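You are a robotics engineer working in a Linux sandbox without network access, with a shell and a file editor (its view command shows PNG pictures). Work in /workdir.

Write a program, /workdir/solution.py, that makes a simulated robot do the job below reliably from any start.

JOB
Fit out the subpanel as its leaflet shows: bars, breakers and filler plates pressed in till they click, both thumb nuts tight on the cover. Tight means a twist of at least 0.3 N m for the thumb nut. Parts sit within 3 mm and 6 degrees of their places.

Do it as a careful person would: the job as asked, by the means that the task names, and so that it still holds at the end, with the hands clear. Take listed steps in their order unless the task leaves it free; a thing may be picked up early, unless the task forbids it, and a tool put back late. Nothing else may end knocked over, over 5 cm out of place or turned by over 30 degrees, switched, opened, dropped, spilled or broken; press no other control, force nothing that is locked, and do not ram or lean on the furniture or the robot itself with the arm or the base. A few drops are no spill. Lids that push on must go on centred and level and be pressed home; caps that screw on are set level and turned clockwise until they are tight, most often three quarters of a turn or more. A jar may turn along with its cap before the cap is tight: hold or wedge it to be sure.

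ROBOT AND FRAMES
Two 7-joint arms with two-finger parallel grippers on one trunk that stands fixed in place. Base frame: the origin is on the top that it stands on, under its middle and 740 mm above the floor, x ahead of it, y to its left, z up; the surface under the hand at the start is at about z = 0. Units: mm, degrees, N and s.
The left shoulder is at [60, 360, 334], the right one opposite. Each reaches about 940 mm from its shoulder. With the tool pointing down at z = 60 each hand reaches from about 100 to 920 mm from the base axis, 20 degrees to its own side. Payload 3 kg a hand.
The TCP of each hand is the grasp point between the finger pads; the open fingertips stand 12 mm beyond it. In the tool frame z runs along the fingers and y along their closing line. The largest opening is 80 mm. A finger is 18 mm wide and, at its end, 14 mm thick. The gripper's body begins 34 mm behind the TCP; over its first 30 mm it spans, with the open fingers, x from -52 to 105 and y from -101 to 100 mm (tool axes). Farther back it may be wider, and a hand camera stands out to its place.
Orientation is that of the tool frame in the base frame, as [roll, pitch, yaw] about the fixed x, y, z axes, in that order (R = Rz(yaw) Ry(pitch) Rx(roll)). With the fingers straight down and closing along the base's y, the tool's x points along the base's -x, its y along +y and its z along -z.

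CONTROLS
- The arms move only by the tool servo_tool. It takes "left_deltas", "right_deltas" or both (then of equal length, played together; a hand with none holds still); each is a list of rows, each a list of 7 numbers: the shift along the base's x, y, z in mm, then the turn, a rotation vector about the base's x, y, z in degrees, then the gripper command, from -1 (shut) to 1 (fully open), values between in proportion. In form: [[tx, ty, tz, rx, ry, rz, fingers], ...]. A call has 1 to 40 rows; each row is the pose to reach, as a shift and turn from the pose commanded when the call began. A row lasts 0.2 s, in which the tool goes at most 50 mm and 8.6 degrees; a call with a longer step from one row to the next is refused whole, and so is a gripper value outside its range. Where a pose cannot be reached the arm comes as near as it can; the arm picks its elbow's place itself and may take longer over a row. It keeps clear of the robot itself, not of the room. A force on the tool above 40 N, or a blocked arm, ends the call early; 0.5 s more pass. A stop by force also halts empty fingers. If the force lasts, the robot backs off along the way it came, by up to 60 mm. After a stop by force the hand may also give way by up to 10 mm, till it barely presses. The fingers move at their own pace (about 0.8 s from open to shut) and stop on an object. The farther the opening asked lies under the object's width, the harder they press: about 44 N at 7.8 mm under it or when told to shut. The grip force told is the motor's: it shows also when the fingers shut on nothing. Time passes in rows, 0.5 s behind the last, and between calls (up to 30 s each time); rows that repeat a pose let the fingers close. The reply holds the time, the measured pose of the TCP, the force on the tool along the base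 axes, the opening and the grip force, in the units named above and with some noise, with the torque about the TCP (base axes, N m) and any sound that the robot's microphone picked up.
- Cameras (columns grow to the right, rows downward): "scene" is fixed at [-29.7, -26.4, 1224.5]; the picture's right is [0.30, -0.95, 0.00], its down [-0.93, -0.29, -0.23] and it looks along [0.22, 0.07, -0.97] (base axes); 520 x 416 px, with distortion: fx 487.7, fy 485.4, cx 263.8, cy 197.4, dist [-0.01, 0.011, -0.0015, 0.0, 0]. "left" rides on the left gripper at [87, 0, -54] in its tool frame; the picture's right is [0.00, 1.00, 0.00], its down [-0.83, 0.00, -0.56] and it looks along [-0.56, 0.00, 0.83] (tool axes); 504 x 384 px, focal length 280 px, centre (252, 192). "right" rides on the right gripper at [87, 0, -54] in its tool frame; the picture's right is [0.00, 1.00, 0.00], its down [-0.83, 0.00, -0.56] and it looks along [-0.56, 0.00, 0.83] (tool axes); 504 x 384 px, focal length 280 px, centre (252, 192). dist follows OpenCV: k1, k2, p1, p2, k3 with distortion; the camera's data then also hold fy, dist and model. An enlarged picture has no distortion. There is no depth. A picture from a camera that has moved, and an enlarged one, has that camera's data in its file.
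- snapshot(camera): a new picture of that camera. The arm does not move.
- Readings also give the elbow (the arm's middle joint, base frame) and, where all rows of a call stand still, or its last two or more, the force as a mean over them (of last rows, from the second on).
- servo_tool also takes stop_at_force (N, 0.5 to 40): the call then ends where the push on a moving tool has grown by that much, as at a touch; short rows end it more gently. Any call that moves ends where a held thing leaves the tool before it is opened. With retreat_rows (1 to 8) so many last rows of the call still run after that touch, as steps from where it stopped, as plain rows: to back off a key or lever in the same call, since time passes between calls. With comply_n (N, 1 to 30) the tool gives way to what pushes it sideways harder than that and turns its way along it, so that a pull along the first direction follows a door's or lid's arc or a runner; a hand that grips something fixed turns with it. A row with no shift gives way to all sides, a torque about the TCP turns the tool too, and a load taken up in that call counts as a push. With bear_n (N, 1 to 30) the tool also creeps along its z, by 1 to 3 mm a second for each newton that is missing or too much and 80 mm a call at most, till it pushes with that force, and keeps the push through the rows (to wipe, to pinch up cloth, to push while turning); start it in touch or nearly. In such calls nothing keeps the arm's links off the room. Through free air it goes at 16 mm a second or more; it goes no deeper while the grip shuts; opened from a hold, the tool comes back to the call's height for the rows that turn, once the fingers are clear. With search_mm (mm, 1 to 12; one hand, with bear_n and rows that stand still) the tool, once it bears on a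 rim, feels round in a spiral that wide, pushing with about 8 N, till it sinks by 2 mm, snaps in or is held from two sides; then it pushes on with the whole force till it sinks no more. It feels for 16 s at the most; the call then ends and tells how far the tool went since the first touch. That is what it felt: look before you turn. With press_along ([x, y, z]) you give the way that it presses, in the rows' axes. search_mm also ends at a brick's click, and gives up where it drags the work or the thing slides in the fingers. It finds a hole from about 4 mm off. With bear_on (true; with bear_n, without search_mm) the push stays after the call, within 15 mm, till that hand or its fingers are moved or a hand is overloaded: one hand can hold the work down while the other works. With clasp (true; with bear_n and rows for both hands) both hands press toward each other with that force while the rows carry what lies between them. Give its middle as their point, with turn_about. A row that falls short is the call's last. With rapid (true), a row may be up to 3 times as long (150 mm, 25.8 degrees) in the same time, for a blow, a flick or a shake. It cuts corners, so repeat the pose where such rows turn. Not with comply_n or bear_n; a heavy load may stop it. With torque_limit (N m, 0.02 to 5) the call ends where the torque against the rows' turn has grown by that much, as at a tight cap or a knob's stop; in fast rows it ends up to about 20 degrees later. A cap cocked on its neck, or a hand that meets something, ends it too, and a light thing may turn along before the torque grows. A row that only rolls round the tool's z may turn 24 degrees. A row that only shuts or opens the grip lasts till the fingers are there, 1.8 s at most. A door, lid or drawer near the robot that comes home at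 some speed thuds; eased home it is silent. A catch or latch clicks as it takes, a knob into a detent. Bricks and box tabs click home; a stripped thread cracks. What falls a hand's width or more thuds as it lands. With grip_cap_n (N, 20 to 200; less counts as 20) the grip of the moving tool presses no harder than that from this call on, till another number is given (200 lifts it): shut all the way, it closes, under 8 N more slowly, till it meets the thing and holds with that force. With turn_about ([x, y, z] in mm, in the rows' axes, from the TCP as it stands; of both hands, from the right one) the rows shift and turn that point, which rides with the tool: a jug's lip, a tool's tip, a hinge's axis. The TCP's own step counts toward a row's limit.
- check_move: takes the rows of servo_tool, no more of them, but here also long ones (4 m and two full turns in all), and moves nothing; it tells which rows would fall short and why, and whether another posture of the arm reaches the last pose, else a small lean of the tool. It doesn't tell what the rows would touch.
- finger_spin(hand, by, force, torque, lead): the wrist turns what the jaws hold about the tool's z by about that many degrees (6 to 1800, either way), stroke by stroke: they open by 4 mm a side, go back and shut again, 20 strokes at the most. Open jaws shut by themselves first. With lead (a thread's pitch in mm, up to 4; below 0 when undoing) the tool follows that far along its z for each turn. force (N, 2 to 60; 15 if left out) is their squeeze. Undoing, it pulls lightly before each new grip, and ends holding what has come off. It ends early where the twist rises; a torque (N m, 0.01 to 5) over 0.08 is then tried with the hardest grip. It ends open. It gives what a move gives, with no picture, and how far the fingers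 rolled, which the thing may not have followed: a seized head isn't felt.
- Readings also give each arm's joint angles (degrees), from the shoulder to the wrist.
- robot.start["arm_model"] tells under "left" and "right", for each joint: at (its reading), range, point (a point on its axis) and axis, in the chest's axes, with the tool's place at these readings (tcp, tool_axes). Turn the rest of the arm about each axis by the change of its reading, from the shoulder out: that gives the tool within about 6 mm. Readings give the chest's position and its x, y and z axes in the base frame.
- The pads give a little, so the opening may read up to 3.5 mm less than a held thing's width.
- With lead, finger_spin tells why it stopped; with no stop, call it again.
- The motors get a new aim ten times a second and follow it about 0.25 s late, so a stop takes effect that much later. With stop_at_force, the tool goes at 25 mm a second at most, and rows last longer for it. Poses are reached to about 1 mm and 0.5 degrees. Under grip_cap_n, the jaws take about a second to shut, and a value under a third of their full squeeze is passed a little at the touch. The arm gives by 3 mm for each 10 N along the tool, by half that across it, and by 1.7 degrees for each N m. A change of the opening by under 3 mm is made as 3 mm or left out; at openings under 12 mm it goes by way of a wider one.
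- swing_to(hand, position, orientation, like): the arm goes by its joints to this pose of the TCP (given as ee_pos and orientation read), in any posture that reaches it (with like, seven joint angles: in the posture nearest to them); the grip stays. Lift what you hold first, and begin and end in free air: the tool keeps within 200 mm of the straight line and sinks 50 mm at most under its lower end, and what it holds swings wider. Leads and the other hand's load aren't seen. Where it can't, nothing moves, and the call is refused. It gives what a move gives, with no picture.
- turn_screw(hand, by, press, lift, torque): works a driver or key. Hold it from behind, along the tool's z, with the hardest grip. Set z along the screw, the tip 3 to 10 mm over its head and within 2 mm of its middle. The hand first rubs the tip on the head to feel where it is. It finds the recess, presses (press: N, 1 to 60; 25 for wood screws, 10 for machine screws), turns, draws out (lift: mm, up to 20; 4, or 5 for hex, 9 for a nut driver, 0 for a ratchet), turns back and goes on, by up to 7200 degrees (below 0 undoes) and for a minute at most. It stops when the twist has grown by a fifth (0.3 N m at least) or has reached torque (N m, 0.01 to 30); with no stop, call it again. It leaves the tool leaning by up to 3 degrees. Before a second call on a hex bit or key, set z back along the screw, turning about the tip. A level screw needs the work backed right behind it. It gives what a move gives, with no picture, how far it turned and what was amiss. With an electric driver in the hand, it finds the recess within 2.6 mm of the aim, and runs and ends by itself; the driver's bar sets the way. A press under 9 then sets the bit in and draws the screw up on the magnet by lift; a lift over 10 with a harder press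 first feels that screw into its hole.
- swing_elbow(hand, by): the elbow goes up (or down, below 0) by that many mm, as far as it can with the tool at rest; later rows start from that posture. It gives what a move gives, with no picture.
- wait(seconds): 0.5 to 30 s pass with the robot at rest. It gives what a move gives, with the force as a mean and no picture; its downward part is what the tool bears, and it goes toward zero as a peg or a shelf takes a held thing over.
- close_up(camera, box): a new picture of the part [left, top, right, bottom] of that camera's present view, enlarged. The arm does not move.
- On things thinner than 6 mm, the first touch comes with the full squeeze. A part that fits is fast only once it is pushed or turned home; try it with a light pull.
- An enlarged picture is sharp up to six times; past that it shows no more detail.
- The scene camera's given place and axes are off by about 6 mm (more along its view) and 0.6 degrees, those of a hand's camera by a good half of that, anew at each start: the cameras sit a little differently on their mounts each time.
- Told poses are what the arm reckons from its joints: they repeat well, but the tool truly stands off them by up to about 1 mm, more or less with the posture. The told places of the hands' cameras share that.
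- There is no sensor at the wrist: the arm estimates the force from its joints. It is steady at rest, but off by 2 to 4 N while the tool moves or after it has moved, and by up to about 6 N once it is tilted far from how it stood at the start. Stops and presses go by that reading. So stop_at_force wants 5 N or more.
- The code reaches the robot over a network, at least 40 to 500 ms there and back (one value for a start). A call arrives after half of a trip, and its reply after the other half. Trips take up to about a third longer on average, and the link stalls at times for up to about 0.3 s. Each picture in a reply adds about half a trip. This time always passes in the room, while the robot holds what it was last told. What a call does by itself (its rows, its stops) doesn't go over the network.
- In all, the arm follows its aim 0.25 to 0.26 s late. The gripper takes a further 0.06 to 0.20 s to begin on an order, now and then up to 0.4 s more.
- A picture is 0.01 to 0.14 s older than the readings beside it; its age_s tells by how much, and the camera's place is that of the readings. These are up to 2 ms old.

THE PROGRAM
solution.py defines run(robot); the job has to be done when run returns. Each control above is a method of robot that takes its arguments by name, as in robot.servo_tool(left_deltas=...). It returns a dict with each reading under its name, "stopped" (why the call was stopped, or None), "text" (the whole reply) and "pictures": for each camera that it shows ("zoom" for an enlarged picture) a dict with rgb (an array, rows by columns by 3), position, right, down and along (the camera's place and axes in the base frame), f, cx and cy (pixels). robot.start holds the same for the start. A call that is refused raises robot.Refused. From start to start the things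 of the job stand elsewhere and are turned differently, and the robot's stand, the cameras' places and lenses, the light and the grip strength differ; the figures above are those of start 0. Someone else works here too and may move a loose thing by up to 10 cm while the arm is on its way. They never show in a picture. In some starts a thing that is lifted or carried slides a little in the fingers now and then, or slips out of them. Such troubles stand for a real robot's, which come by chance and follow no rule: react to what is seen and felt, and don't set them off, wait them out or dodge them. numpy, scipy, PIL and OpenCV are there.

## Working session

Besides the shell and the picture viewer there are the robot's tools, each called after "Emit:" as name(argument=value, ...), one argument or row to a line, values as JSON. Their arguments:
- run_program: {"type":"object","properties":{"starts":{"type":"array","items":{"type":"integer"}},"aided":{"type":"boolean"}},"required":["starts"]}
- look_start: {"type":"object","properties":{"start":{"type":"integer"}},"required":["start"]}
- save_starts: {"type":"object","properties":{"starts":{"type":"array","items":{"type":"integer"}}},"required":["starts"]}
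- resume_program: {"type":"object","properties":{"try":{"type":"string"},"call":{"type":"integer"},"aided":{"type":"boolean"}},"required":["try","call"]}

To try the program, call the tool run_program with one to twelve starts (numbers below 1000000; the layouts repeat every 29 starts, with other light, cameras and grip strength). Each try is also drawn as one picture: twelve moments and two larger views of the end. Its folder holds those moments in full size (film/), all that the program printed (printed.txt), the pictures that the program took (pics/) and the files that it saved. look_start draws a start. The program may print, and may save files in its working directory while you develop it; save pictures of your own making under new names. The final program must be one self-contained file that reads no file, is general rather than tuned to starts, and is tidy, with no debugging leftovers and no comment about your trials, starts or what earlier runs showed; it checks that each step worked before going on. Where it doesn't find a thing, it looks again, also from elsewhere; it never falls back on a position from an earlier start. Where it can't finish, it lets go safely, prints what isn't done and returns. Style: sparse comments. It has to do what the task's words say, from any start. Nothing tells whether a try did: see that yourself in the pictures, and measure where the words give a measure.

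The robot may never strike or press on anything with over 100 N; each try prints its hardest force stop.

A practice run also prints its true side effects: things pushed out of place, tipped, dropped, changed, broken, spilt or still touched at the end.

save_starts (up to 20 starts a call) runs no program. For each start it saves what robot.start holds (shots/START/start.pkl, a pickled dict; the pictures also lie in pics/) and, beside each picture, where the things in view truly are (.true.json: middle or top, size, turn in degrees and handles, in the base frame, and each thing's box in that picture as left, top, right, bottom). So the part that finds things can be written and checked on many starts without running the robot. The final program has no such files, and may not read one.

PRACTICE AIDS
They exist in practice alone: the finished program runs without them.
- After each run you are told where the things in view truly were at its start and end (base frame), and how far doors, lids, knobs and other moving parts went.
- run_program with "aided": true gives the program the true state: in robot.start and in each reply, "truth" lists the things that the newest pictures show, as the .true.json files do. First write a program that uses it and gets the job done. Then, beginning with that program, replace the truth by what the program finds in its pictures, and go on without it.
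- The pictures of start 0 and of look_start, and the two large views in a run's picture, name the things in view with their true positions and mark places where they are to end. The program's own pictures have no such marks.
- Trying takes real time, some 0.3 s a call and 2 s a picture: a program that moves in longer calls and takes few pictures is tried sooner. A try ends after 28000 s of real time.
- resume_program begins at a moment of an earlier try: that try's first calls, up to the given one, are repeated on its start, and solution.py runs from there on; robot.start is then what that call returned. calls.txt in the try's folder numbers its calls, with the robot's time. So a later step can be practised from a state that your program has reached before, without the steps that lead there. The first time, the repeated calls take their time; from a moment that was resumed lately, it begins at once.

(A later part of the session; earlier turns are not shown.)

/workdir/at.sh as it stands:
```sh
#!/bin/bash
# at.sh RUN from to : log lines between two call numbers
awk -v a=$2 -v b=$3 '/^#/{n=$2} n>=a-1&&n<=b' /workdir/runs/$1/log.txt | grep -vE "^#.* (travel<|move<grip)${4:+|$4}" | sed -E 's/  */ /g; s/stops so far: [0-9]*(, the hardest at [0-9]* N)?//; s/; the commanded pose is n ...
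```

```bash
cd /workdir && ./at.sh 037_start142 408 417 | cut -c1-330; echo; ./at.sh 037_start150 437 444 | cut -c1-330; echo;  ./at.sh 037_start148 238 251 | cut -c1-300 | uniq | head -40
```

```text
# 407 l look<sight_panel<g close_up
 sight_panel 0.5s 0.84 [0.33 0.2 0.07 0. 0. 0.05]
# 408 l move<feel<seat 799.6 [353. 261.9 147.2] F [2.1 0.1 1.3] w 45.6 s10
# 409 l move<feel<seat 802.8 [353.7 261.3 94.8] F [1.2 0.4 0.7] w 45.6 s10
# 410 l look<gauge<gauge close_up
 gauge 0.1s True 0.8 0.8 [-0.32 0.17 56.97] [0. -0. -1.]
# 411 l move<feel<seat 805.2 [354.1 263.7 89. ] F [1.8 -3.3 0.8] w 45.6 s15
# 412 l move<feel<press_home 808.5 [353.9 263.7 77.9] F [1.7 -0.5 0.6] w 45.6 s7 stopped in row 13 (left hand): the force on the tool changed by as much as was asked; the commanded pose now lies on the row's line, as far
# 413 l move<bear<press_home 811.0 [353. 263.4 72.1] F [1.7 0.1 1.8] w 45.6 {'bear_n': 20, 'press_along': [0, 0, -1], 'search_mm': 3} the left tool went since the first touch: [-1.2, -0.3, -1.0]  stopped in row 9 (left h
# 414 l move<bear<press_home 812.1 [353. 263.2 72.3] F [0.1 -0.2 2.7] w 45.6 {'bear_n': 30, 'press_along': [0, 0, -1]} heard: snap  stopped in row 2 (left hand): the force on the tool passed its limit at 49 N 
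# 416 l move<dip<__exit__ 816.2 [352.9 263.6 171.5] F [1.8 -1. 0.7] w 53.8 
>> put_in blue breaker call 416 t 816.2
>> pick blue breaker [376.47 -319.99 12.55] right 8.23 46 [4.85 0. 59.85] [-0.71 -0. -0.71]
# 417 l move<travel<park 819.6 [372.9 195.5 208.4] F [1. 1.2 0.7] w 53.8 

# 436 l move<feel<seat 866.3 [352.8 262.9 155.7] F [-0.4 1.1 1.5] w 45.4 s10
# 437 l move<feel<seat 869.5 [352.5 261.9 102.2] F [0.3 0. 0.4] w 45.4 s10
# 438 l look<gauge<gauge close_up
 gauge 0.1s True 0.83 0.83 [-1.39 0.08 65.33] [0.02 0. -1. ]
# 439 l move<feel<seat 871.8 [353.1 264.8 97.3] F [0.5 -2.1 0.7] w 45.4 s15
# 440 l move<feel<press_home 876.4 [353. 264.7 81.5] F [-1.3 -0.3 3.7] w 45.4 s7 stopped in row 19 (left hand): the force on the tool changed by as much as was asked; the commanded pose now lies on the row's line, as far
# 441 l move<bear<press_home 877.6 [353.1 264.5 79.8] F [-0.1 0.5 -2.2] w 45.4 {'bear_n': 30, 'press_along': [0, 0, -1]} heard: snap  stopped in row 3 (left hand): the force on the tool passed its limit at 58 N 
# 443 l move<dip<__exit__ 882.3 [353.6 264.3 172.3] F [-1.3 1.7 1.5] w 53.3 
>> put_in blue breaker call 443 t 882.3
>> pick blue breaker [358.69 -126.53 12.55] left 8.67 46 [4.85 0. 59.85] [-0.71 -0. -0.71]
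# 444 r swing<travel<park 885.9 [381. -359.4 777.7] F [0. -1.6 1.1] w 79.9 

# 237 r swing<travel<hand_over 405.4 [435.4 -37.4 186.6] F [1.4 -1.2 0. ] w 22.9 
# 239 l look<gauge<gauge close_up
 gauge 0.1s True 0.92 0.92 [-38.72 8.76 11.79] [0.5 -0.87 0. ]
# 241 r look<hand_over<g close_up
# 243 r move<feel<hand_over 412.2 [415.1 -47.3 168.1] F [2.1 -1.7 0.6] w 36.4 s10
# 244 r move<feel<hand_over 415.7 [389.3 -62.4 140.7] F [2.9 -1.3 2.5] w 36.4 s10
# 247 l move<hand_over<g 420.5 [334.6 -127.5 196.7] F [0.4 -3.3 -2.3] w 37.6 
# 248 r look<gauge<gauge close_up
 gauge 0.1s True 0.85 0.85 [-0.37 -0.47 15.88] [-0.26 0. -0.97]
>> seat green bar right 2.83 [-0. -0.97 0.26]
TIGHTROUTE left 16.0
TIGHTROUTE left 7.0
NOROUTE left [62.2, 20.9, 12.4, 115.8, -54.8, 72.0, 32.9] [0.0, -35.0, 0.0, 90.0, 0.0, 100.0, 0.0] [29.7, 28.6, 9.8, 110.1, 3.7, 90.2, -51.9]
TIGHTROUTE right 16.0
TIGHTROUTE right 7.0
NOROUTE right [29.7, 28.6, 9.8, 110.1, 3.7, 90.2, -51.9] [-55.0, -15.0, 0.0, 125.0, 0.0, 70.0, 0.0] [62.2, 20.9, 12.4, 115.8, -54.8, 72.0, 32.9]
SETBACK 248 no clear way for the right arm
>> seat green bar right 3.5 [0. 0.97 0.26]
TIGHTROUTE left 16.0
TIGHTROUTE left 7.0
NOROUTE left [62.2, 20.9, 12.4, 115.8, -54.8, 72.0, 32.9] [0.0, -35.0, 0.0, 90.0, 0.0, 100.0, 0.0] [29.7, 28.6, 9.8, 110.1, 3.7, 90.2, -51.9]
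TIGHTROUTE right 16.0
TIGHTROUTE right 7.0
NOROUTE right [29.7, 28.6, 9.8, 110.1, 3.7, 90.2, -51.9] [-55.0, -15.0, 0.0, 125.0, 0.0, 70.0, 0.0] [62.2, 20.9, 12.4, 115.8, -54.8, 72.0, 32.9]
SETBACK 248 no clear way for the right arm
>> set_down [440. -340. 0.] [0. 0. 1.]
TIGHTROUTE left 16.0
TIGHTROUTE left 7.0
NOROUTE left [62.2, 20.9, 12.4, 115.8, -54.8, 72.0, 32.9] [0.0, -35.0, 0.0, 90.0, 0.0, 100.0, 0.0] [29.7, 28.6, 9.8, 110.1, 3.7, 90.2, -51.9]
TIGHTROUTE right 16.0
TIGHTROUTE right 7.0
NOROUTE right [29.7, 28.6, 9.8, 110.1, 3.7, 90.2, -51.9] [-55.0, -15.0, 0.0, 125.0, 0.0, 70.0, 0.0] [62.2, 20.9, 12.4, 115.8, -54.8, 72.0, 32.9]
SETBACK 248 no clear way for the right arm
>> set_down [480. -180. 0.] [0. 0. 1.]
TIGHTROUTE left 16.0
TIGHTROUTE left 7.0
NOROUTE left [62.2, 20.9, 12.4, 115.8, -54.8, 72.0, 32.9] [0.0, -35.0, 0.0, 90.0, 0.0, 100.0, 0.0] [29.7, 28.6, 9.8, 110.1, 3.7, 90.2, -51.9]
TIGHTROUTE right 16.0
TIGHTROUTE right 7.0
NOROUTE right [29.7, 28.6, 9.8, 110.1, 3.7, 90.2, -51.9] [-55.0, -15.0, 0.0, 125.0, 0.0, 70.0, 0.0] [62.2, 20.9, 12.4, 115.8, -54.8, 72.0, 32.9]
```

```bash
cd /workdir && cat src/j_hands.py src/x_dev.py dev.py
```

```text
# ---------------------------------------------------------------- handling parts

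class Handler(Room):
    """Picks parts up, passes them from hand to hand, slides them and sets them down."""

    def hover(self, arm, tool):
        joints, cost = approaches(arm, tool[None])
        if np.isinf(cost[0]):
            raise Setback(f"the {arm.hand} arm cannot reach there")
        pose = above(standoff(tool), HOVER)
        if max(apart(arm.pose, pose)) > 12 or arm.move(pose, 10, hold=1):
            arm.travel(pose, joints[0])

    @contextlib.contextmanager
    def working(self, arm, tool):
        """Brings the hand above a tool pose, and back up afterwards; a pose that fails is liked less from then on."""
        try:
            self.hover(arm, tool)
            with arm.dip():
                yield
        except Setback:
            arm.failed.append(tool)
            raise

    def confirm(self, arm, part):
        """Looks at a loose part again and notes its pose; forgets the part if it is gone."""
        view, before = arm.look(part.middle, 2 * part.shape.radius + 50), part.pose
        if part.kind == "cover":
            pose, share = fit(part, [view], self.others(part), reaches=(6, 4, 2.5, 1.5, 1))
            found = share > 0.4 and part.at(pose)
        else:
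            found = locate(view, [part.name], part.middle, self.others(part), 30, part)
            if not found and agreement(view, part, self.others(part))[2] < 0.75:
                return
        if not found:
            self.forget(part)
            raise Setback(f"the {part.name} is not where it was")
        part.pose, part.trust = nearest_twin(found, before), found.trust
        if max(apart(before, part.pose)) > 8:
            raise Setback(f"the {part.name} lies differently")

    def check_load(self, arm):
        if arm.load and arm.width < 4:
            part, arm.load = arm.held, None
            self.doubts.append(part)
            raise Setback(f"the {part.name} slipped out of the fingers")

    def gauge(self, arm):
        """Measures how the load sits in the fingers; tells whether it could."""
        self.check_load(arm)
        view = arm.look(arm.held.middle, 1.6 * arm.load.shape.radius + 30)
        tool = view.fingers.pose

        def trial(sink, pitch, x, slack=(20, 0.5, 20, 0.3, 20, 0.1)):
            part = arm.load.at(above(tool, -sink) @ shift(x) @ turn(Y, pitch) @ arm.load.pose)
            part.pose, part.trust = fit(part, [view], self.things, slack, (4, 3, 2, 1.2, 0.8), tool)
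            return part

        def outline(part):
            return cv2.contourArea(cv2.convexHull(view.project(apply(part.pose, part.shape.corners)).astype(np.float32)))

        def merit(part):
            step = between(inverse(arm.load.pose), inverse(part.pose) @ tool)
            doubt = np.sqrt(np.linalg.norm(step / (1, 1, 1, 2, 2, 2))) / 25 + max(0, 1 - outline(part) / outline(arm.held)) / 3
            return part.trust + agreement(view, part, self.things)[0] / 2 - doubt

        best = trial(0, 0, 0, (1, 0.5, 0.3, 0.3, 0.1, 0.1))
        if best.trust < 0.75:
            slides = (*itertools.product((0, 7), (0, -10, 10, -20, 20), (0,)), (0, 0, -5), (0, 0, 5), (-7, 0, 0))
            best = max([best] + [trial(*slide) for slide in slides], key=merit)
        if best.trust > 0.55:
            arm.load.pose = inverse(tool) @ best.pose
        arm.grasp = Grasp(inverse(arm.load.pose), arm.grasp.width, sure=best.trust > 0.55)
        return arm.grasp.sure

    def seize(self, arm, part, grasp):
        """Shuts the jaws and makes the part the arm's load, if it is then felt between them."""
        opening = arm.opening
        arm.grip(0)
        if grasp.width - 6 < arm.width < grasp.width + 4:
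            arm.load, arm.grasp, arm.tries = part.at(inverse(grasp.pose)), grasp, 0
        else:
            arm.grip(opening)
        return bool(arm.load)

    def release(self, arm, spare=14):
        part, arm.load = arm.held, None
        arm.grip(arm.width + spare)
        return part

    def pick(self, hold, part):
        arm, grasp = hold.arm, hold.grasp
        with self.working(arm, hold.pose @ grasp.pose):
            arm.grip(80)
            self.confirm(arm, part)
            tool = squared(part) @ grasp.pose
            arm.grip(grasp.opening(16))
            stopped = arm.feel(above(standoff(tool), 60)) or arm.feel(standoff(tool), 4, hold=1)
            if not stopped and max(apart(arm.pose, tool)) > 0.5:
                arm.feel(tool, 2)
            self.things.remove(part)
            if stopped or not self.seize(arm, part, grasp.square or grasp):
                self.doubts.append(part)
                raise Setback(f"the {part.name} was missed")
            if grasp.width > arm.grasp.width + 8:
                self.doubts.append(self.release(arm))
            if apart(tool, standoff(tool))[0] > 10:
                arm.move(above(standoff(tool), 8), 5)
        if arm.load:
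            self.gauge(arm)

    def drag(self, part, press, path):
        arm = press.arm
        with self.working(arm, press.pose @ press.grasp.pose):
            arm.grip(80)
            self.confirm(arm, part)
            tool = squared(part) @ press.grasp.pose
            arm.grip(press.grasp.width)
            if arm.feel(above(tool, 8)) or not arm.feel(above(tool, -6), 1.5, 7):
                self.doubts.append(part)
                raise Setback(f"the {part.name} was missed")
            arm.feel(above(arm.pose, -3), 1, 20)
            for pose in path:
                if arm.move(above(pose @ press.grasp.pose, arm.pose[2, 3] - tool[2, 3]), 6):
                    break
            part.pose = above(arm.pose, tool[2, 3] - arm.pose[2, 3]) @ inverse(tool) @ part.pose
        arm.grip(80)
        self.confirm(arm, part)

    def free_spots(self, part):
        """Places on the bench in front of both arms, those with the most room for the part first."""
        grid = np.array(list(itertools.product(range(240, 581, 20), range(-340, 401, 20), [12.0])))
        grid = grid[np.min([np.linalg.norm(grid[:, :2] - arm.chain.points[0, :2], axis=1) for arm in self.arms], 0) > 300]
        grid = grid[np.abs(grid[:, 1] - self.panel.middle[1]) > 220]
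        room = np.min([thing.distance(grid) for thing in self.others(BENCH)], 0)
        merit = np.minimum(room, max(110, part.shape.radius)) - np.linalg.norm(grid[:, :2] - (420, -120), axis=1) / 12
        found = []
        for spot in grid[np.argsort(-merit)][:400]:
            if all(np.linalg.norm(spot - other) > 70 for other in found):
                found.append(spot)
        return found

    def hand_over(self, giver, grasp):
        taker = giver.other
        for offer, wait in itertools.islice(meetings(giver, grasp, (380, self.panel.middle[1] - 300)), 4):
            with contextlib.suppress(Setback):
                giver.travel(*offer)
                taker.travel(*wait, alone=False)
                break
            self.check_load(giver)
        else:
            raise Setback("the hands cannot meet")
        self.gauge(giver)
        taker.grip(80)
        part = giver.held
        view = taker.look(part.middle, 2 * part.shape.radius + 20)
        around = [Thing("hand", giver.pose, gripper(round(giver.width))), *self.things]
        pose, share = fit(part, [view], around, (3, 3, 0.1, 0.05, 0.05, 0.3), (5, 4, 2.5, 1.5, 1), part.pose @ grasp.pose)
        tool = (pose if share > 0.4 else part.pose) @ grasp.pose
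        if elbow_room(giver.grasp, grasp) < 2:
            raise Setback(f"the {part.name} has slid in the fingers")
        taker.grip(grasp.opening(20))
        stopped = taker.feel(tool @ shift(z=-40)) or taker.feel(tool, 3)
        if stopped or not self.seize(taker, part, grasp):
            taker.move(tool @ shift(z=-70), 10)
            raise Setback(f"the {part.name} was not passed over")
        self.release(giver)
        giver.move(giver.pose @ shift(z=-70), 12)
        self.gauge(taker)

    def set_down(self, arm, pose):
        with self.working(arm, pose @ inverse(arm.load.pose)):
            self.gauge(arm)
            arm.feel(above(pose @ inverse(arm.load.pose), 16), hold=1)
            sure = self.gauge(arm)
            arm.feel(above(pose @ inverse(arm.load.pose), -1.5), 1.5, 7)
            if sure and arm.held.pose[2, 3] > pose[2, 3] + 11:
                raise Setback("something lies where the part was to go")
            arm.ease()
            part = self.release(arm).at(pose)
            self.things.append(part)
            arm.move(standoff(arm.pose), 5)
        arm.grip(80)
        self.confirm(arm, part)


import time, pickle, traceback, sys
LOG=open('log.txt','w')
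def log(*a):
    with np.printoptions(precision=2,suppress=True,linewidth=200): print(*[round(float(x),2) if isinstance(x,(float,np.floating)) else x for x in a],file=LOG,flush=True)
def v6(T): return between(np.eye(4),T)
PICS=open('pics.pkl','wb'); TRUTH={}; NCALL=[0]
NAMES={'white neutral bar':'white bar','green ground bar':'green bar','white main breaker':'main breaker','subpanel cover':'cover','cover rest':'rest','subpanel leaflet':'leaflet'}
_call=Arm.call
def _logged(s,control,**a):
    NCALL[0]+=1
    who='<'.join(f.name for f in traceback.extract_stack()[-2:-5:-1])
    try: r=_call(s,control,**a); NCALL[0]+='left the tool' in (r['stopped'] or '')
    except Setback as e:
        log('#',NCALL[0],s.hand[0],who,'REFUSED',e,s.joints.tolist(),np.round(a.get('like',0),1).tolist(),s.other.joints.tolist()); NCALL[0]-=1; raise
    if control in('snapshot','close_up'):
        TRUTH['last']=r.get('truth',[])
        pickle.dump(dict(n=NCALL[0],who=who,hand=s.hand,truth=TRUTH['last'],error=s.eye.error,bench=s.eye.bench,width=s.width,joints=s.joints,things=[(t.name,t.pose,t.shape.blocks if t.name=='panel' else None) for t in s.things[5:]],load=s.load and (s.load.name,s.load.pose)),PICS); PICS.flush()
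        for t in r.get('truth',[]): TRUTH[(NAMES.get(t['name'],t['name']),tuple(t['centre']))]=t
        log('#',NCALL[0],s.hand[0],who,control)
    else:
        ex=[l for l in r['text'].split('\n') if l and not l.startswith(('t:','left_','right_','chest','left joints','right joints'))]
        log('#',NCALL[0],s.hand[0],who,r.get('t'),s.reading('ee_pos'),'F',s.reading('wrist_force'),'w',s.width,*(('T',s.reading('wrist_torque'),s.joints.round()) if 'screw_on' in who else ()),{k:v for k,v in a.items() if not k.endswith('deltas') and k not in('hand','position','orientation','like')} or '',*ex)
    return r
Arm.call=_logged
def spy(owner,name,show):
    f=getattr(owner,name) if owner else globals()[name]
    def g(*a,**k):
        t=time.process_time(); r=f(*a,**k); log('  ',name,f'{time.process_time()-t:.1f}s',*show(r,*a)); return r
    if owner: setattr(owner,name,g)
    else: globals()[name]=g
def th(t): return (t.name,t.middle,'z',t.pose[:3,2],'x',t.pose[:3,0],t.trust) if t else (None,)
spy(None,'locate',lambda r,v,n,s,*a:(n,np.array(s),'->',*th(r)))
spy(None,'tumbled',lambda r,*a:th(r))
spy(Room,'best_fit',lambda r,*a:th(r))
spy(Room,'calibrate',lambda r,s,arm:(v6(arm.eye.error),v6(s.panel.pose)))
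def dump(room,f='world.pkl'):
    pickle.dump(dict(things=[(t.name,t.pose,t.shape.blocks if t.name=="panel" else None) for t in room.things[5:]],wanted=room.wanted,doubts=[(t.name,t.pose) for t in room.doubts],eyes=[(a.eye.error,a.eye.bench) for a in room.arms],loads=[a.load and (a.load.name,a.load.pose,a.grasp.width) for a in room.arms],truth=TRUTH),open(f,'wb'))
def audit(room):
    seen=set()
    for t in room.things[6:]:
        c=[(np.linalg.norm((t.middle-k[1])[:2]),k) for k in TRUTH if k!='last' and k[0]==t.name]
        d,k=min(c) if c else (999,None)
        tilt=np.degrees(np.arccos(np.clip(t.pose[2,2],-1,1)))
        if d<15: seen.add(k)
        if t.name!='leaflet': log('AUDIT','ok' if d<6 and abs(tilt-TRUTH[k]['tilt'])<3 else 'BAD',t.name,t.middle,d,tilt,k and TRUTH[k]['tilt'],t.trust)
    for k in TRUTH:
        if k!='last' and k[0] in KEY_PAINTS and k not in seen: log('AUDIT MISSED',k)
_fit=fit; SHARES=[]
def fit(*a,**k):
    r=_fit(*a,**k); SHARES.append(r[1]); return r
_gauge=Handler.gauge
def gauge(s,arm): SHARES.clear(); return _gauge(s,arm)
Handler.gauge=gauge
spy(Handler,'gauge',lambda r,s,arm:(r,SHARES[0],max(SHARES),*(gr(arm.grasp)[1:] if arm.load else ())))
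spy(Fitter,'sight_panel',lambda r,s,arm,*a:(SHARES[-1],between(s.panel.pose,r)))
_route=Arm.route
def route(s,goal,m=25.0):
    if m<25: log('TIGHTROUTE',s.hand,m)
    try: return _route(s,goal,m)
    except Setback: log('NOROUTE',s.hand,s.joints.tolist(),goal.round(1).tolist(),s.other.joints.tolist()); raise
Arm.route=route
def restore(room,w):
    room.things+=[Thing(n,p,f and Shape(*f) or None) for n,p,f in w['things']]; room.panel=room.named('panel')[0]
    if 'wanted' in w: room.wanted=w['wanted']; room.doubts=[Thing(*d) for d in w.get('doubts',[]) if len(d)==2]
    for a,(e,b),l in zip(room.arms,w['eyes'],w['loads']): a.eye.error=e; a.eye.bench=b; a.load=l and Thing(*l[:2]); a.grasp=l and Grasp(inverse(l[1]),l[2]); a.opening=0 if l else a.width
def pre(owner,name,show):
    f=getattr(owner,name)
    def g(*a,**k):
        log('>>',name,*show(*a)); return f(*a,**k)
    setattr(owner,name,g)
def gr(g): return (g.width,g.pose[:3,3],g.pose[:3,2])
pre(Handler,'pick',lambda s,h,p:(p.name,p.middle,h.arm.hand,h.cost,*gr(h.grasp)))
pre(Handler,'hand_over',lambda s,a,g:gr(g))
pre(Handler,'set_down',lambda s,a,p:(p[:3,3],p[:3,2]))
pre(Fitter,'seat',lambda s,p,pl:(p.arm.load.name,p.arm.hand,p.cost,(p.pose@p.grasp.pose)[:3,0]))
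pre(Handler,'drag',lambda s,p,h,q:(p.name,p.middle,h.arm.hand,h.cost,(p.at(q[-1]).middle-p.middle)[:2],between(h.pose,q[-1])[5],*gr(h.grasp)))
pre(Room,'take_stock',lambda s,p,*a:(np.array(p[:2]),list(s.missing()) if len(s.missing())<3 else ''))
pre(Fitter,'press_again',lambda s,p:(p.name,p.middle,s.unlatched()))
pre(Fitter,'put_in',lambda s,n,p:(n,'call',NCALL[0],'t',s.left.readings['t']))
_adv=Fitter.advance
def advance(s,*a):
    try: return _adv(s,*a)
    except Setback as e: log('SETBACK',NCALL[0],e); raise
    finally: dump(s,f'w{NCALL[0]}.pkl')
Fitter.advance=advance
_gb=Room.get_bearings
def get_bearings(s): _gb(s); audit(s) if TRUTH.get('last') else 0; dump(s); dump(s,f'w{NCALL[0]}.pkl')
Room.get_bearings=get_bearings
_run=run
def run(robot):
    try: _run(robot)
    except Exception: log('CRASH',*[l for l in traceback.format_exc().split('\n') if '~~' not in l][-6:]); print('CRASH')
    log('END cpu',time.process_time(),'calls',NCALL[0])
_init=Room.__init__
def init(s,robot,*a):
    if robot.start['t']>0:
        s0=pickle.load(open('/workdir/shots/0/start.pkl','rb')); robot.start['pictures']=s0['pictures']; robot.start.setdefault('arm_model',s0['arm_model'])
    _init(s,robot,*a)
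Room.__init__=init
def resume(run,n):
    NCALL[0]=n; w=pickle.load(open(f'/workdir/runs/{run}/w{n}.pkl','rb'))
    done=STEPS[:14-sum(w['wanted'].values())]; del STEPS[:len(done)]
    def gb(s):
        restore(s,w); s.latched=[Thing(n,s.panel.pose@shift(*p)) for n,p in done if n.split()[-1] in PRESS_SPOTS]; s.sounds['snap']=len(s.latched)
    Room.get_bearings=gb
import glob,json,sys,time,pickle
for _f in sorted(glob.glob('/workdir/src/[a-w]_*.py')): exec(compile(open(_f).read(),_f,'exec'))
from cam import load
from mont import mont
np.set_printoptions(precision=2,suppress=True,linewidth=200)
def pics(run): return sorted(glob.glob(run+'/pics/*.png'),key=lambda f:int(f.split('/')[-1].split('_')[0]))
def overlay(view,thing,others=(BENCH,),reach=1.5,scale=1,im=None):
    e=find_edges(view,thing,others,reach)
    if im is None: im=cv2.resize(view.rgb[:,:,::-1],None,fx=scale,fy=scale,interpolation=cv2.INTER_CUBIC)
    m=e.misses(thing.pose)
    for p,r,w in zip(view.project(apply(thing.pose,e.points)),m,e.weight):
        cv2.circle(im,tuple(np.round(((p+.5)*scale-.5)*16).astype(int).tolist()),14,(0,255,0) if abs(r)<.5 and w>.1 else (0,0,255),-1,cv2.LINE_AA,4)
    return im
def v6(T): return between(np.eye(4),T)
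NAMES={'white neutral bar':'white bar','green ground bar':'green bar','white main breaker':'main breaker','subpanel cover':'cover'}
def truth_poses(t):
    """candidate poses of a truth entry"""
    n=NAMES.get(t['name'],t['name'])
    if n not in SHAPES: return n,[]
    sh=SHAPES[n]; c=np.array(t['centre'],float)
    if 'breaker' in n and t['tilt']>45: Rs=[turn(Z,t['yaw']+k)@turn(Y,-90) for k in range(0,360,10)]; c[2]=sh.halves[0][0]
    elif 'bar' in n and t['tilt']>45: Rs=[turn(Z,t['yaw'])@turn(X,s*t['tilt']) for s in (1,-1)]; c[2]=7.4
    else: Rs=[turn(Z,t['yaw'])]
    return n,[shift(*c)@R@shift(*-sh.middle) for R in Rs]
import re,os
def calls(run,pat):
    """(number, hand) of picture calls whose log line matches"""
    return [(int(l.split()[1]),l.split()[2]) for l in open(run+'/log.txt') if l.startswith('#') and re.search(pat,l) and ('close_up' in l or 'snapshot' in l)]
def picfile(run,n):
    ns=[c[0] for c in calls(run,'')]; return pics(run)[3:][ns.index(n)]
def world(run):
    w=pickle.load(open(run+'/world.pkl','rb')); E={}
    for h,(err,b) in zip('lr',w['eyes']): E[h]=Eye(); E[h].error=err; E[h].bench=b
    return [Thing(n,p,f and Shape(*f) or None) for n,p,f in w['things']],E,w
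def after(run,pat,cpat='close_up|snapshot'):
    """(call number, hand, line) of the last picture before each log line that matches"""
    out=[];last=None
    for l in open(run+'/log.txt'):
        if l.startswith('#') and re.search(cpat,l): last=(int(l.split()[1]),l.split()[2])
        if re.search(pat,l) and last: out.append((*last,' '.join(l.split())))
    return out
def records(run):
    out=[];fs=pics(run)[3:]
    with open(run+'/pics.pkl','rb') as f:
        while True:
            try: out.append(pickle.load(f))
            except EOFError: break
    for r,f in zip(out,fs): r['file']=f
    return out
def rview(r,eye=None):
    if eye is None: eye=Eye(); eye.error=r['error']; eye.bench=r['bench']
    return View(load(r['file']),eye,r['width'])
def rthings(r): return [BENCH,*STANDS]+[Thing(n,p,f and Shape(*f) or None) for n,p,f in r['things']]
class Fake:
    def __init__(s,n): s.start=pickle.load(open(f'/workdir/shots/{n%29}/start.pkl','rb'))
```

```bash
cd /workdir && grep -a "^# 845 " runs/037_start155/log.txt; grep -a "^# 1001 " runs/037_start159/log.txt; grep -ah "bear<lay_on" runs/03[047]*/log.txt | cut -c1-420; echo; grep -aH "pop" runs/0[23]*/log.txt | grep -a heard | cut -c1-380
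```

```text
# 845 l move<bear<lay_on 1710.5 [304.7  -1.3  81.5] F [-1.5  2.1  1.2] w 13.9 {'bear_n': 12, 'press_along': [0, 0, -1], 'search_mm': 4} the left tool went since the first touch: [1.6, -1.1, 0.6] heard: pop stops so far: 1, the hardest at 82 N stopped in row 13 (left hand): the force on the tool passed its limit at 82 N (the readings are from after the stop); the commanded pose is now the measured one
# 1001 r move<bear<press_home 1891.0 [353.3  10.4  80.5] F [ 0.2 -2.1  2.5] w 27.4 {'bear_n': 20, 'press_along': [0, 0, -1], 'search_mm': 3} the right tool went since the first touch: [-0.5, 1.2, -4.7] heard: snap, pop stopped in row 9 (right hand): it sank and bears again, or is held from two sides; the commanded pose is now the measured one
# 803 l move<bear<lay_on 1745.8 [303.1 198.2  81.6] F [ 1.5  0.4 -6. ] w 13.9 {'bear_n': 12, 'press_along': [0, 0, -1], 'search_mm': 4} the left tool went since the first touch: [-1.9, -0.6, -0.1] stopped in row 13 (left hand): it sank and bears again, or is held from two sides; the commanded pose is now the measured one
# 840 l move<bear<lay_on 1672.0 [303.  151.5  81.3] F [-2.1  1.7 -0.6] w 14.0 {'bear_n': 12, 'press_along': [0, 0, -1], 'search_mm': 4} the left tool went since the first touch: [1.2, 0.8, -10.4] stopped in row 12 (left hand): it sank and bears again, or is held from two sides; the commanded pose is now the measured one
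# 732 l move<bear<lay_on 1439.2 [303.9 201.   78.9] F [-1.3  0.7 -0.3] w 14.0 {'bear_n': 12, 'press_along': [0, 0, -1], 'search_mm': 4} the left tool went since the first touch: [1.4, -0.6, -16.0] stopped in row 13 (left hand): it sank and bears again, or is held from two sides; the commanded pose is now the measured one
# 870 l move<bear<lay_on 1685.7 [302.8 200.3  81.1] F [-2.1 -1.5 -1.1] w 13.9 {'bear_n': 12, 'press_along': [0, 0, -1], 'search_mm': 4} the left tool went since the first touch: [-2.2, 0.1, -0.1] stopped in row 13 (left hand): it sank and bears again, or is held from two sides; the commanded pose is now the measured one
# 845 l move<bear<lay_on 1710.5 [304.7  -1.3  81.5] F [-1.5  2.1  1.2] w 13.9 {'bear_n': 12, 'press_along': [0, 0, -1], 'search_mm': 4} the left tool went since the first touch: [1.6, -1.1, 0.6] heard: pop stops so far: 1, the hardest at 82 N stopped in row 13 (left hand): the force on the tool passed its limit at 82 N (the readings are from after the stop); the commanded pose is now the measured one

runs/024_start0/log.txt:# 841 r screw_on<seat<g 1584.6 [305.  351.   85.3] F [ 0.2  0.6 -0.3] w 25.8 {'by': 1800, 'force': 35, 'torque': 0.6, 'lead': 1.0} heard: pop stops so far: 1 fingers rolled: 40.0 strokes: 2 stopped: it has come off its thread and is still held
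runs/024_start0/log.txt:# 843 r screw_on<seat<g 1677.5 [300.6 349.6  81.5] F [ 0.7 -0.7 -0.4] w 26.2 {'by': 1800, 'force': 35, 'torque': 0.6, 'lead': 1.0} heard: pop stops so far: 1 fingers rolled: 180.0 strokes: 3 stopped: it has come off its thread and is still held
runs/024_start4/log.txt:# 651 r move<grip<release 1227.3 [352.4  36.2  73.8] F [-0.8  1.1  3.1] w 53.8  heard: pop stops so far: 3, the hardest at 40 N
runs/024_start4/log.txt:# 1028 r screw_on<seat<g 1968.7 [305.5 150.5  84.6] F [-0.8  1.5  2. ] w 25.7 {'by': 1800, 'force': 35, 'torque': 0.6, 'lead': 1.0} heard: pop stops so far: 3, the hardest at 40 N fingers rolled: 60.0 strokes: 2 stopped: it has come off its thread and is still held
runs/024_start4/log.txt:# 1215 r move<grip<release 3093.4 [353.1 -89.3  80. ] F [-0.3  0.3  0.4] w 35.1  heard: pop stops so far: 3, the hardest at 40 N
runs/026_start90/log.txt:# 1160 r screw_on<seat<g 2241.8 [312.5 365.4  86.4] F [-0.8  5.7  0.9] w 60.2 {'by': 1800, 'force': 35, 'torque': 0.6, 'lead': 1.0} heard: pop, pop stops so far: 2, the hardest at 47 N stopped: the force on the tool passed its limit at 47 N (the readings are from after the stop); the commanded pose is now the measured one fingers rolled: 360.0 strokes: 
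runs/026_start92/log.txt:# 923 r screw_on<seat<g 1806.8 [305.7 350.3  77.6] F [ 1.4 -0.8 -0.5] w 25.9 {'by': 1800, 'force': 35, 'torque': 0.6, 'lead': 1.0} heard: pop fingers rolled: 170.0 strokes: 3 stopped: it has come off its thread and is still held
runs/026_start92/log.txt:# 925 r screw_on<seat<g 1865.0 [327.8 354.   81.8] F [ 0.3 -3.6  0.2] w 35.1 {'by': 1800, 'force': 35, 'torque': 0.6, 'lead': 1.0} heard: pop, pop stops so far: 1, the hardest at 40 N stopped: the force on the tool passed its limit at 40 N (the readings are from after the stop); the commanded pose is now the measured one fingers rolled: 342.0 strokes: 5
runs/026_start95/log.txt:# 720 r screw_on<seat<g 1311.0 [305.1 150.8  84. ] F [0.5 1.2 1.2] w 25.7 {'by': 1800, 'force': 35, 'torque': 0.6, 'lead': 1.0} heard: pop fingers rolled: 190.0 strokes: 3 stopped: it has come off its thread and is still held
runs/026_start95/log.txt:# 783 r move<bear<press_home 1850.0 [353.2 -86.7  80.2] F [-9.3 -3.1 29.6] w 27.3 {'bear_n': 30, 'press_along': [0, 0, -1]} heard: snap, pop, pop
runs/028_start106/log.txt:# 1075 r move<bear<press_home 2317.5 [302.6  11.6  81.1] F [ 1.9  5.4 -1.7] w 27.4 {'bear_n': 30, 'press_along': [0, 0, -1]} heard: snap, pop stops so far: 3, the hardest at 51 N stopped in row 4 (right hand): the force on the tool passed its limit at 42 N (the readings are from after the stop); the commanded pose is now the measured one
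runs/028_start90/log.txt:# 954 r move<screw_on<seat 1919.7 [310.  350.3  85.1] F [-6.8  2.5  3.7] w 36.0 T [ 0.03 -0.26  0.15] [  46.   61.   36.   70.  -36.   59. -182.]  heard: pop
runs/028_start93/log.txt:# 861 r move<screw_on<seat 1752.5 [310.8 349.7  86.6] F [-10.7   2.1  -0.9] w 37.0 T [ 0.4  -0.08  0.12] [  47.   61.   36.   70.  -36.   60. -183.]  heard: pop stops so far: 1, the hardest at 40 N
runs/028_start93/log.txt:# 1049 l move<bear<press_home 2251.9 [354.3 113.   80.6] F [-5.6  8.9 29. ] w 27.2 {'bear_n': 30, 'press_along': [0, 0, -1]} heard: snap, pop stops so far: 6, the hardest at 48 N
runs/028_start97/log.txt:# 1083 l move<bear<press_home 2706.5 [352.7 -90.   81. ] F [-4.8  9.3 29.8] w 27.3 {'bear_n': 30, 'press_along': [0, 0, -1]} heard: snap, pop hardest press of base, trunk or arm so far: 44 N stops so far: 10, the hardest at 50 N
runs/029_start93/log.txt:# 1064 l move<feel<_run 2276.0 [352.6 136.4  98.6] F [ 0.3 -1.3  0.7] w 0.0 {'stop_at_force': 7} heard: snap, pop stops so far: 6, the hardest at 48 N stopped in row 9 (left hand): the force on the tool changed by as much as was asked; the commanded pose now lies on the row's line, as far along as the tool got
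runs/034_start123/log.txt:# 299 l move<grip<release 576.1 [355.1 300.4  73.6] F [-5.5  2.8 11.9] w 54.5  heard: pop stops so far: 1, the hardest at 51 N
runs/037_start155/log.txt:# 845 l move<bear<lay_on 1710.5 [304.7  -1.3  81.5] F [-1.5  2.1  1.2] w 13.9 {'bear_n': 12, 'press_along': [0, 0, -1], 'search_mm': 4} the left tool went since the first touch: [1.6, -1.1, 0.6] heard: pop stops so far: 1, the hardest at 82 N stopped in row 13 (left hand): the force on the tool passed its limit at 82 N (the readings are from after the 
runs/037_start158/log.txt:# 511 r move<grip<release 1131.1 [353.1  10.1  73.7] F [-0.1  0.4  1.2] w 53.9  heard: pop
runs/037_start159/log.txt:# 1001 r move<bear<press_home 1891.0 [353.3  10.4  80.5] F [ 0.2 -2.1  2.5] w 27.4 {'bear_n': 20, 'press_along': [0, 0, -1], 'search_mm': 3} the right tool went since the first touch: [-0.5, 1.2, -4.7] heard: snap, pop stopped in row 9 (right hand): it sank and bears again, or is held from two sides; the commanded pose is now the measured one
```

```bash
cd /workdir && grep -a "heard" runs/037_start159/log.txt | sed -E 's/^(# [0-9]+ . [^ ]+).*(heard: [a-z, ]{3,20}).*/\1 \2/' ; echo; ./at.sh 037_start158 506 524 | cut -c1-230; for r in runs/03[047]*; do echo $r $(grep -ao "heard: [a-z]*\(, [a-z]*\)*" $r/log.txt | sed 's/heard: //' | tr ',' '\n' | tr -d ' ' | sort | uniq -c | tr -s ' ' | tr '\n' ' '); done
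```

```text
# 234 r move<bear<press_home heard: snap stopped in row 
# 276 l move<bear<press_home heard: snap stopped in row 
# 384 r move<bear<press_home heard: snap
# 433 r move<bear<press_home heard: snap
# 483 r move<bear<press_home heard: snap
# 538 r move<bear<press_home heard: snap
# 612 r move<bear<press_home heard: snap
# 692 r move<bear<press_home heard: snap
# 767 r move<bear<press_home heard: snap
# 1001 r move<bear<press_home heard: snap, pop stopped in
# 1002 r move<grip<release heard: snap
# 1045 r move<bear<press_home heard: snap stopped in row 

# 505 r move<feel<seat 1113.0 [351.9 11.5 147.9] F [-0.2 0.4 0.5] w 45.8 s10
# 506 r move<feel<seat 1116.3 [351.3 11.5 94.6] F [0.3 0. 0.1] w 45.8 s10
# 507 r look<gauge<gauge close_up
 gauge 0.1s True 0.91 0.91 [-1.53 0.2 57.45] [0. -0. -1.]
# 508 r move<feel<seat 1119.1 [351.9 14.2 89.8] F [0. -0.1 -0.1] w 45.8 s15
# 509 r move<feel<press_home 1123.2 [353. 14.6 78.1] F [1.1 -0.5 0.8] w 45.8 s7 stopped in row 16 (right hand): the force on the tool changed by as much as was asked; the commanded pose now lies on the row's line, as far
# 510 r move<bear<press_home 1129.5 [353.2 11. 73.7] F [0.9 3.3 -1.6] w 45.8 {'bear_n': 20, 'press_along': [0, 0, -1], 'search_mm': 3} the right tool went since the first touch: [0.2, -4.0, -0.3] heard: snap stopped in r
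# 512 r move<dip<__exit__ 1134.1 [353.2 9.5 172.1] F [0. 0.1 1.4] w 53.7 
>> press_again blue breaker [351.63 12.83 49.8 ] 1
# 513 r swing<travel<park 1137.0 [523.5 -139.4 497. ] F [-1.4 0.2 1.6] w 53.7 
# 514 r swing<travel<park 1139.6 [381.5 -359.5 777.1] F [-1.9 0.7 0.6] w 53.7 
# 516 l swing<travel<hover 1143.6 [538.9 380.9 288. ] F [1.3 1.2 1.1] w 37.4 
# 517 l swing<travel<hover 1146.1 [350.6 12.8 185. ] F [1.5 0.9 0.7] w 37.4 
# 520 l move<feel<press_again 1153.8 [351.6 12.7 101.6] F [-0.2 1.5 0.3] w 24.3 s10
# 521 l move<feel<press_again 1158.5 [352.1 12.3 87.8] F [0.9 0.3 1.1] w 24.3 s7 stopped in row 19 (left hand): the force on the tool changed by as much as was asked; the commanded pose now lies on the row's line, as far
# 522 l move<bear<press_again 1162.0 [352.1 12.1 86.6] F [-6.3 6.8 31.4] w 24.1 {'bear_n': 30, 'press_along': [0, 0, -1]} heard: snap
# 523 l move<ease<press_again 1163.3 [351.2 12.6 86.8] F [1.4 -2.6 4.2] w 24.3 
# 524 l move<dip<__exit__ 1166.3 [350.2 14.3 182.6] F [1.4 2. -0.1] w 24.3 
>> put_in yellow breaker call 524 t 1166.3
>> pick yellow breaker [357.11 -219.2 12.55] right 8.07 46 [4.85 0. 59.85] [-0.71 -0. -0.71]
runs/030_start101 11 snap
runs/030_start102 11 snap 2 thud
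runs/030_start103 11 snap
runs/030_start104 11 snap
runs/030_start107 11 snap
runs/030_start108 11 snap
runs/030_start109 11 snap 2 thud
runs/030_start110 11 snap
runs/030_start111 11 snap 2 thud
runs/030_start112 11 snap 3 thud
runs/030_start113 10 snap
runs/030_start114 11 snap
runs/034_start116 11 snap 1 thud
runs/034_start117
runs/034_start120 11 snap 1 thud
runs/034_start122 11 snap
runs/034_start123 1 pop 12 snap
runs/034_start124 11 snap 1 thud
runs/034_start125 11 snap
runs/034_start132 11 snap
runs/034_start134 11 snap 3 thud
runs/034_start139 11 snap
runs/034_start142 9 snap
runs/034_start144 11 snap
runs/037_start117 11 snap
runs/037_start142 11 snap 1 thud
runs/037_start146 11 snap 1 thud
runs/037_start147 11 snap
runs/037_start148 1 snap
runs/037_start150 11 snap 2 thud
runs/037_start155 1 pop 12 snap
runs/037_start156 11 snap
runs/037_start157 11 snap 2 thud
runs/037_start158 1 pop 12 snap
runs/037_start159 1 pop 12 snap
runs/037_start171 11 snap 2 thud
```

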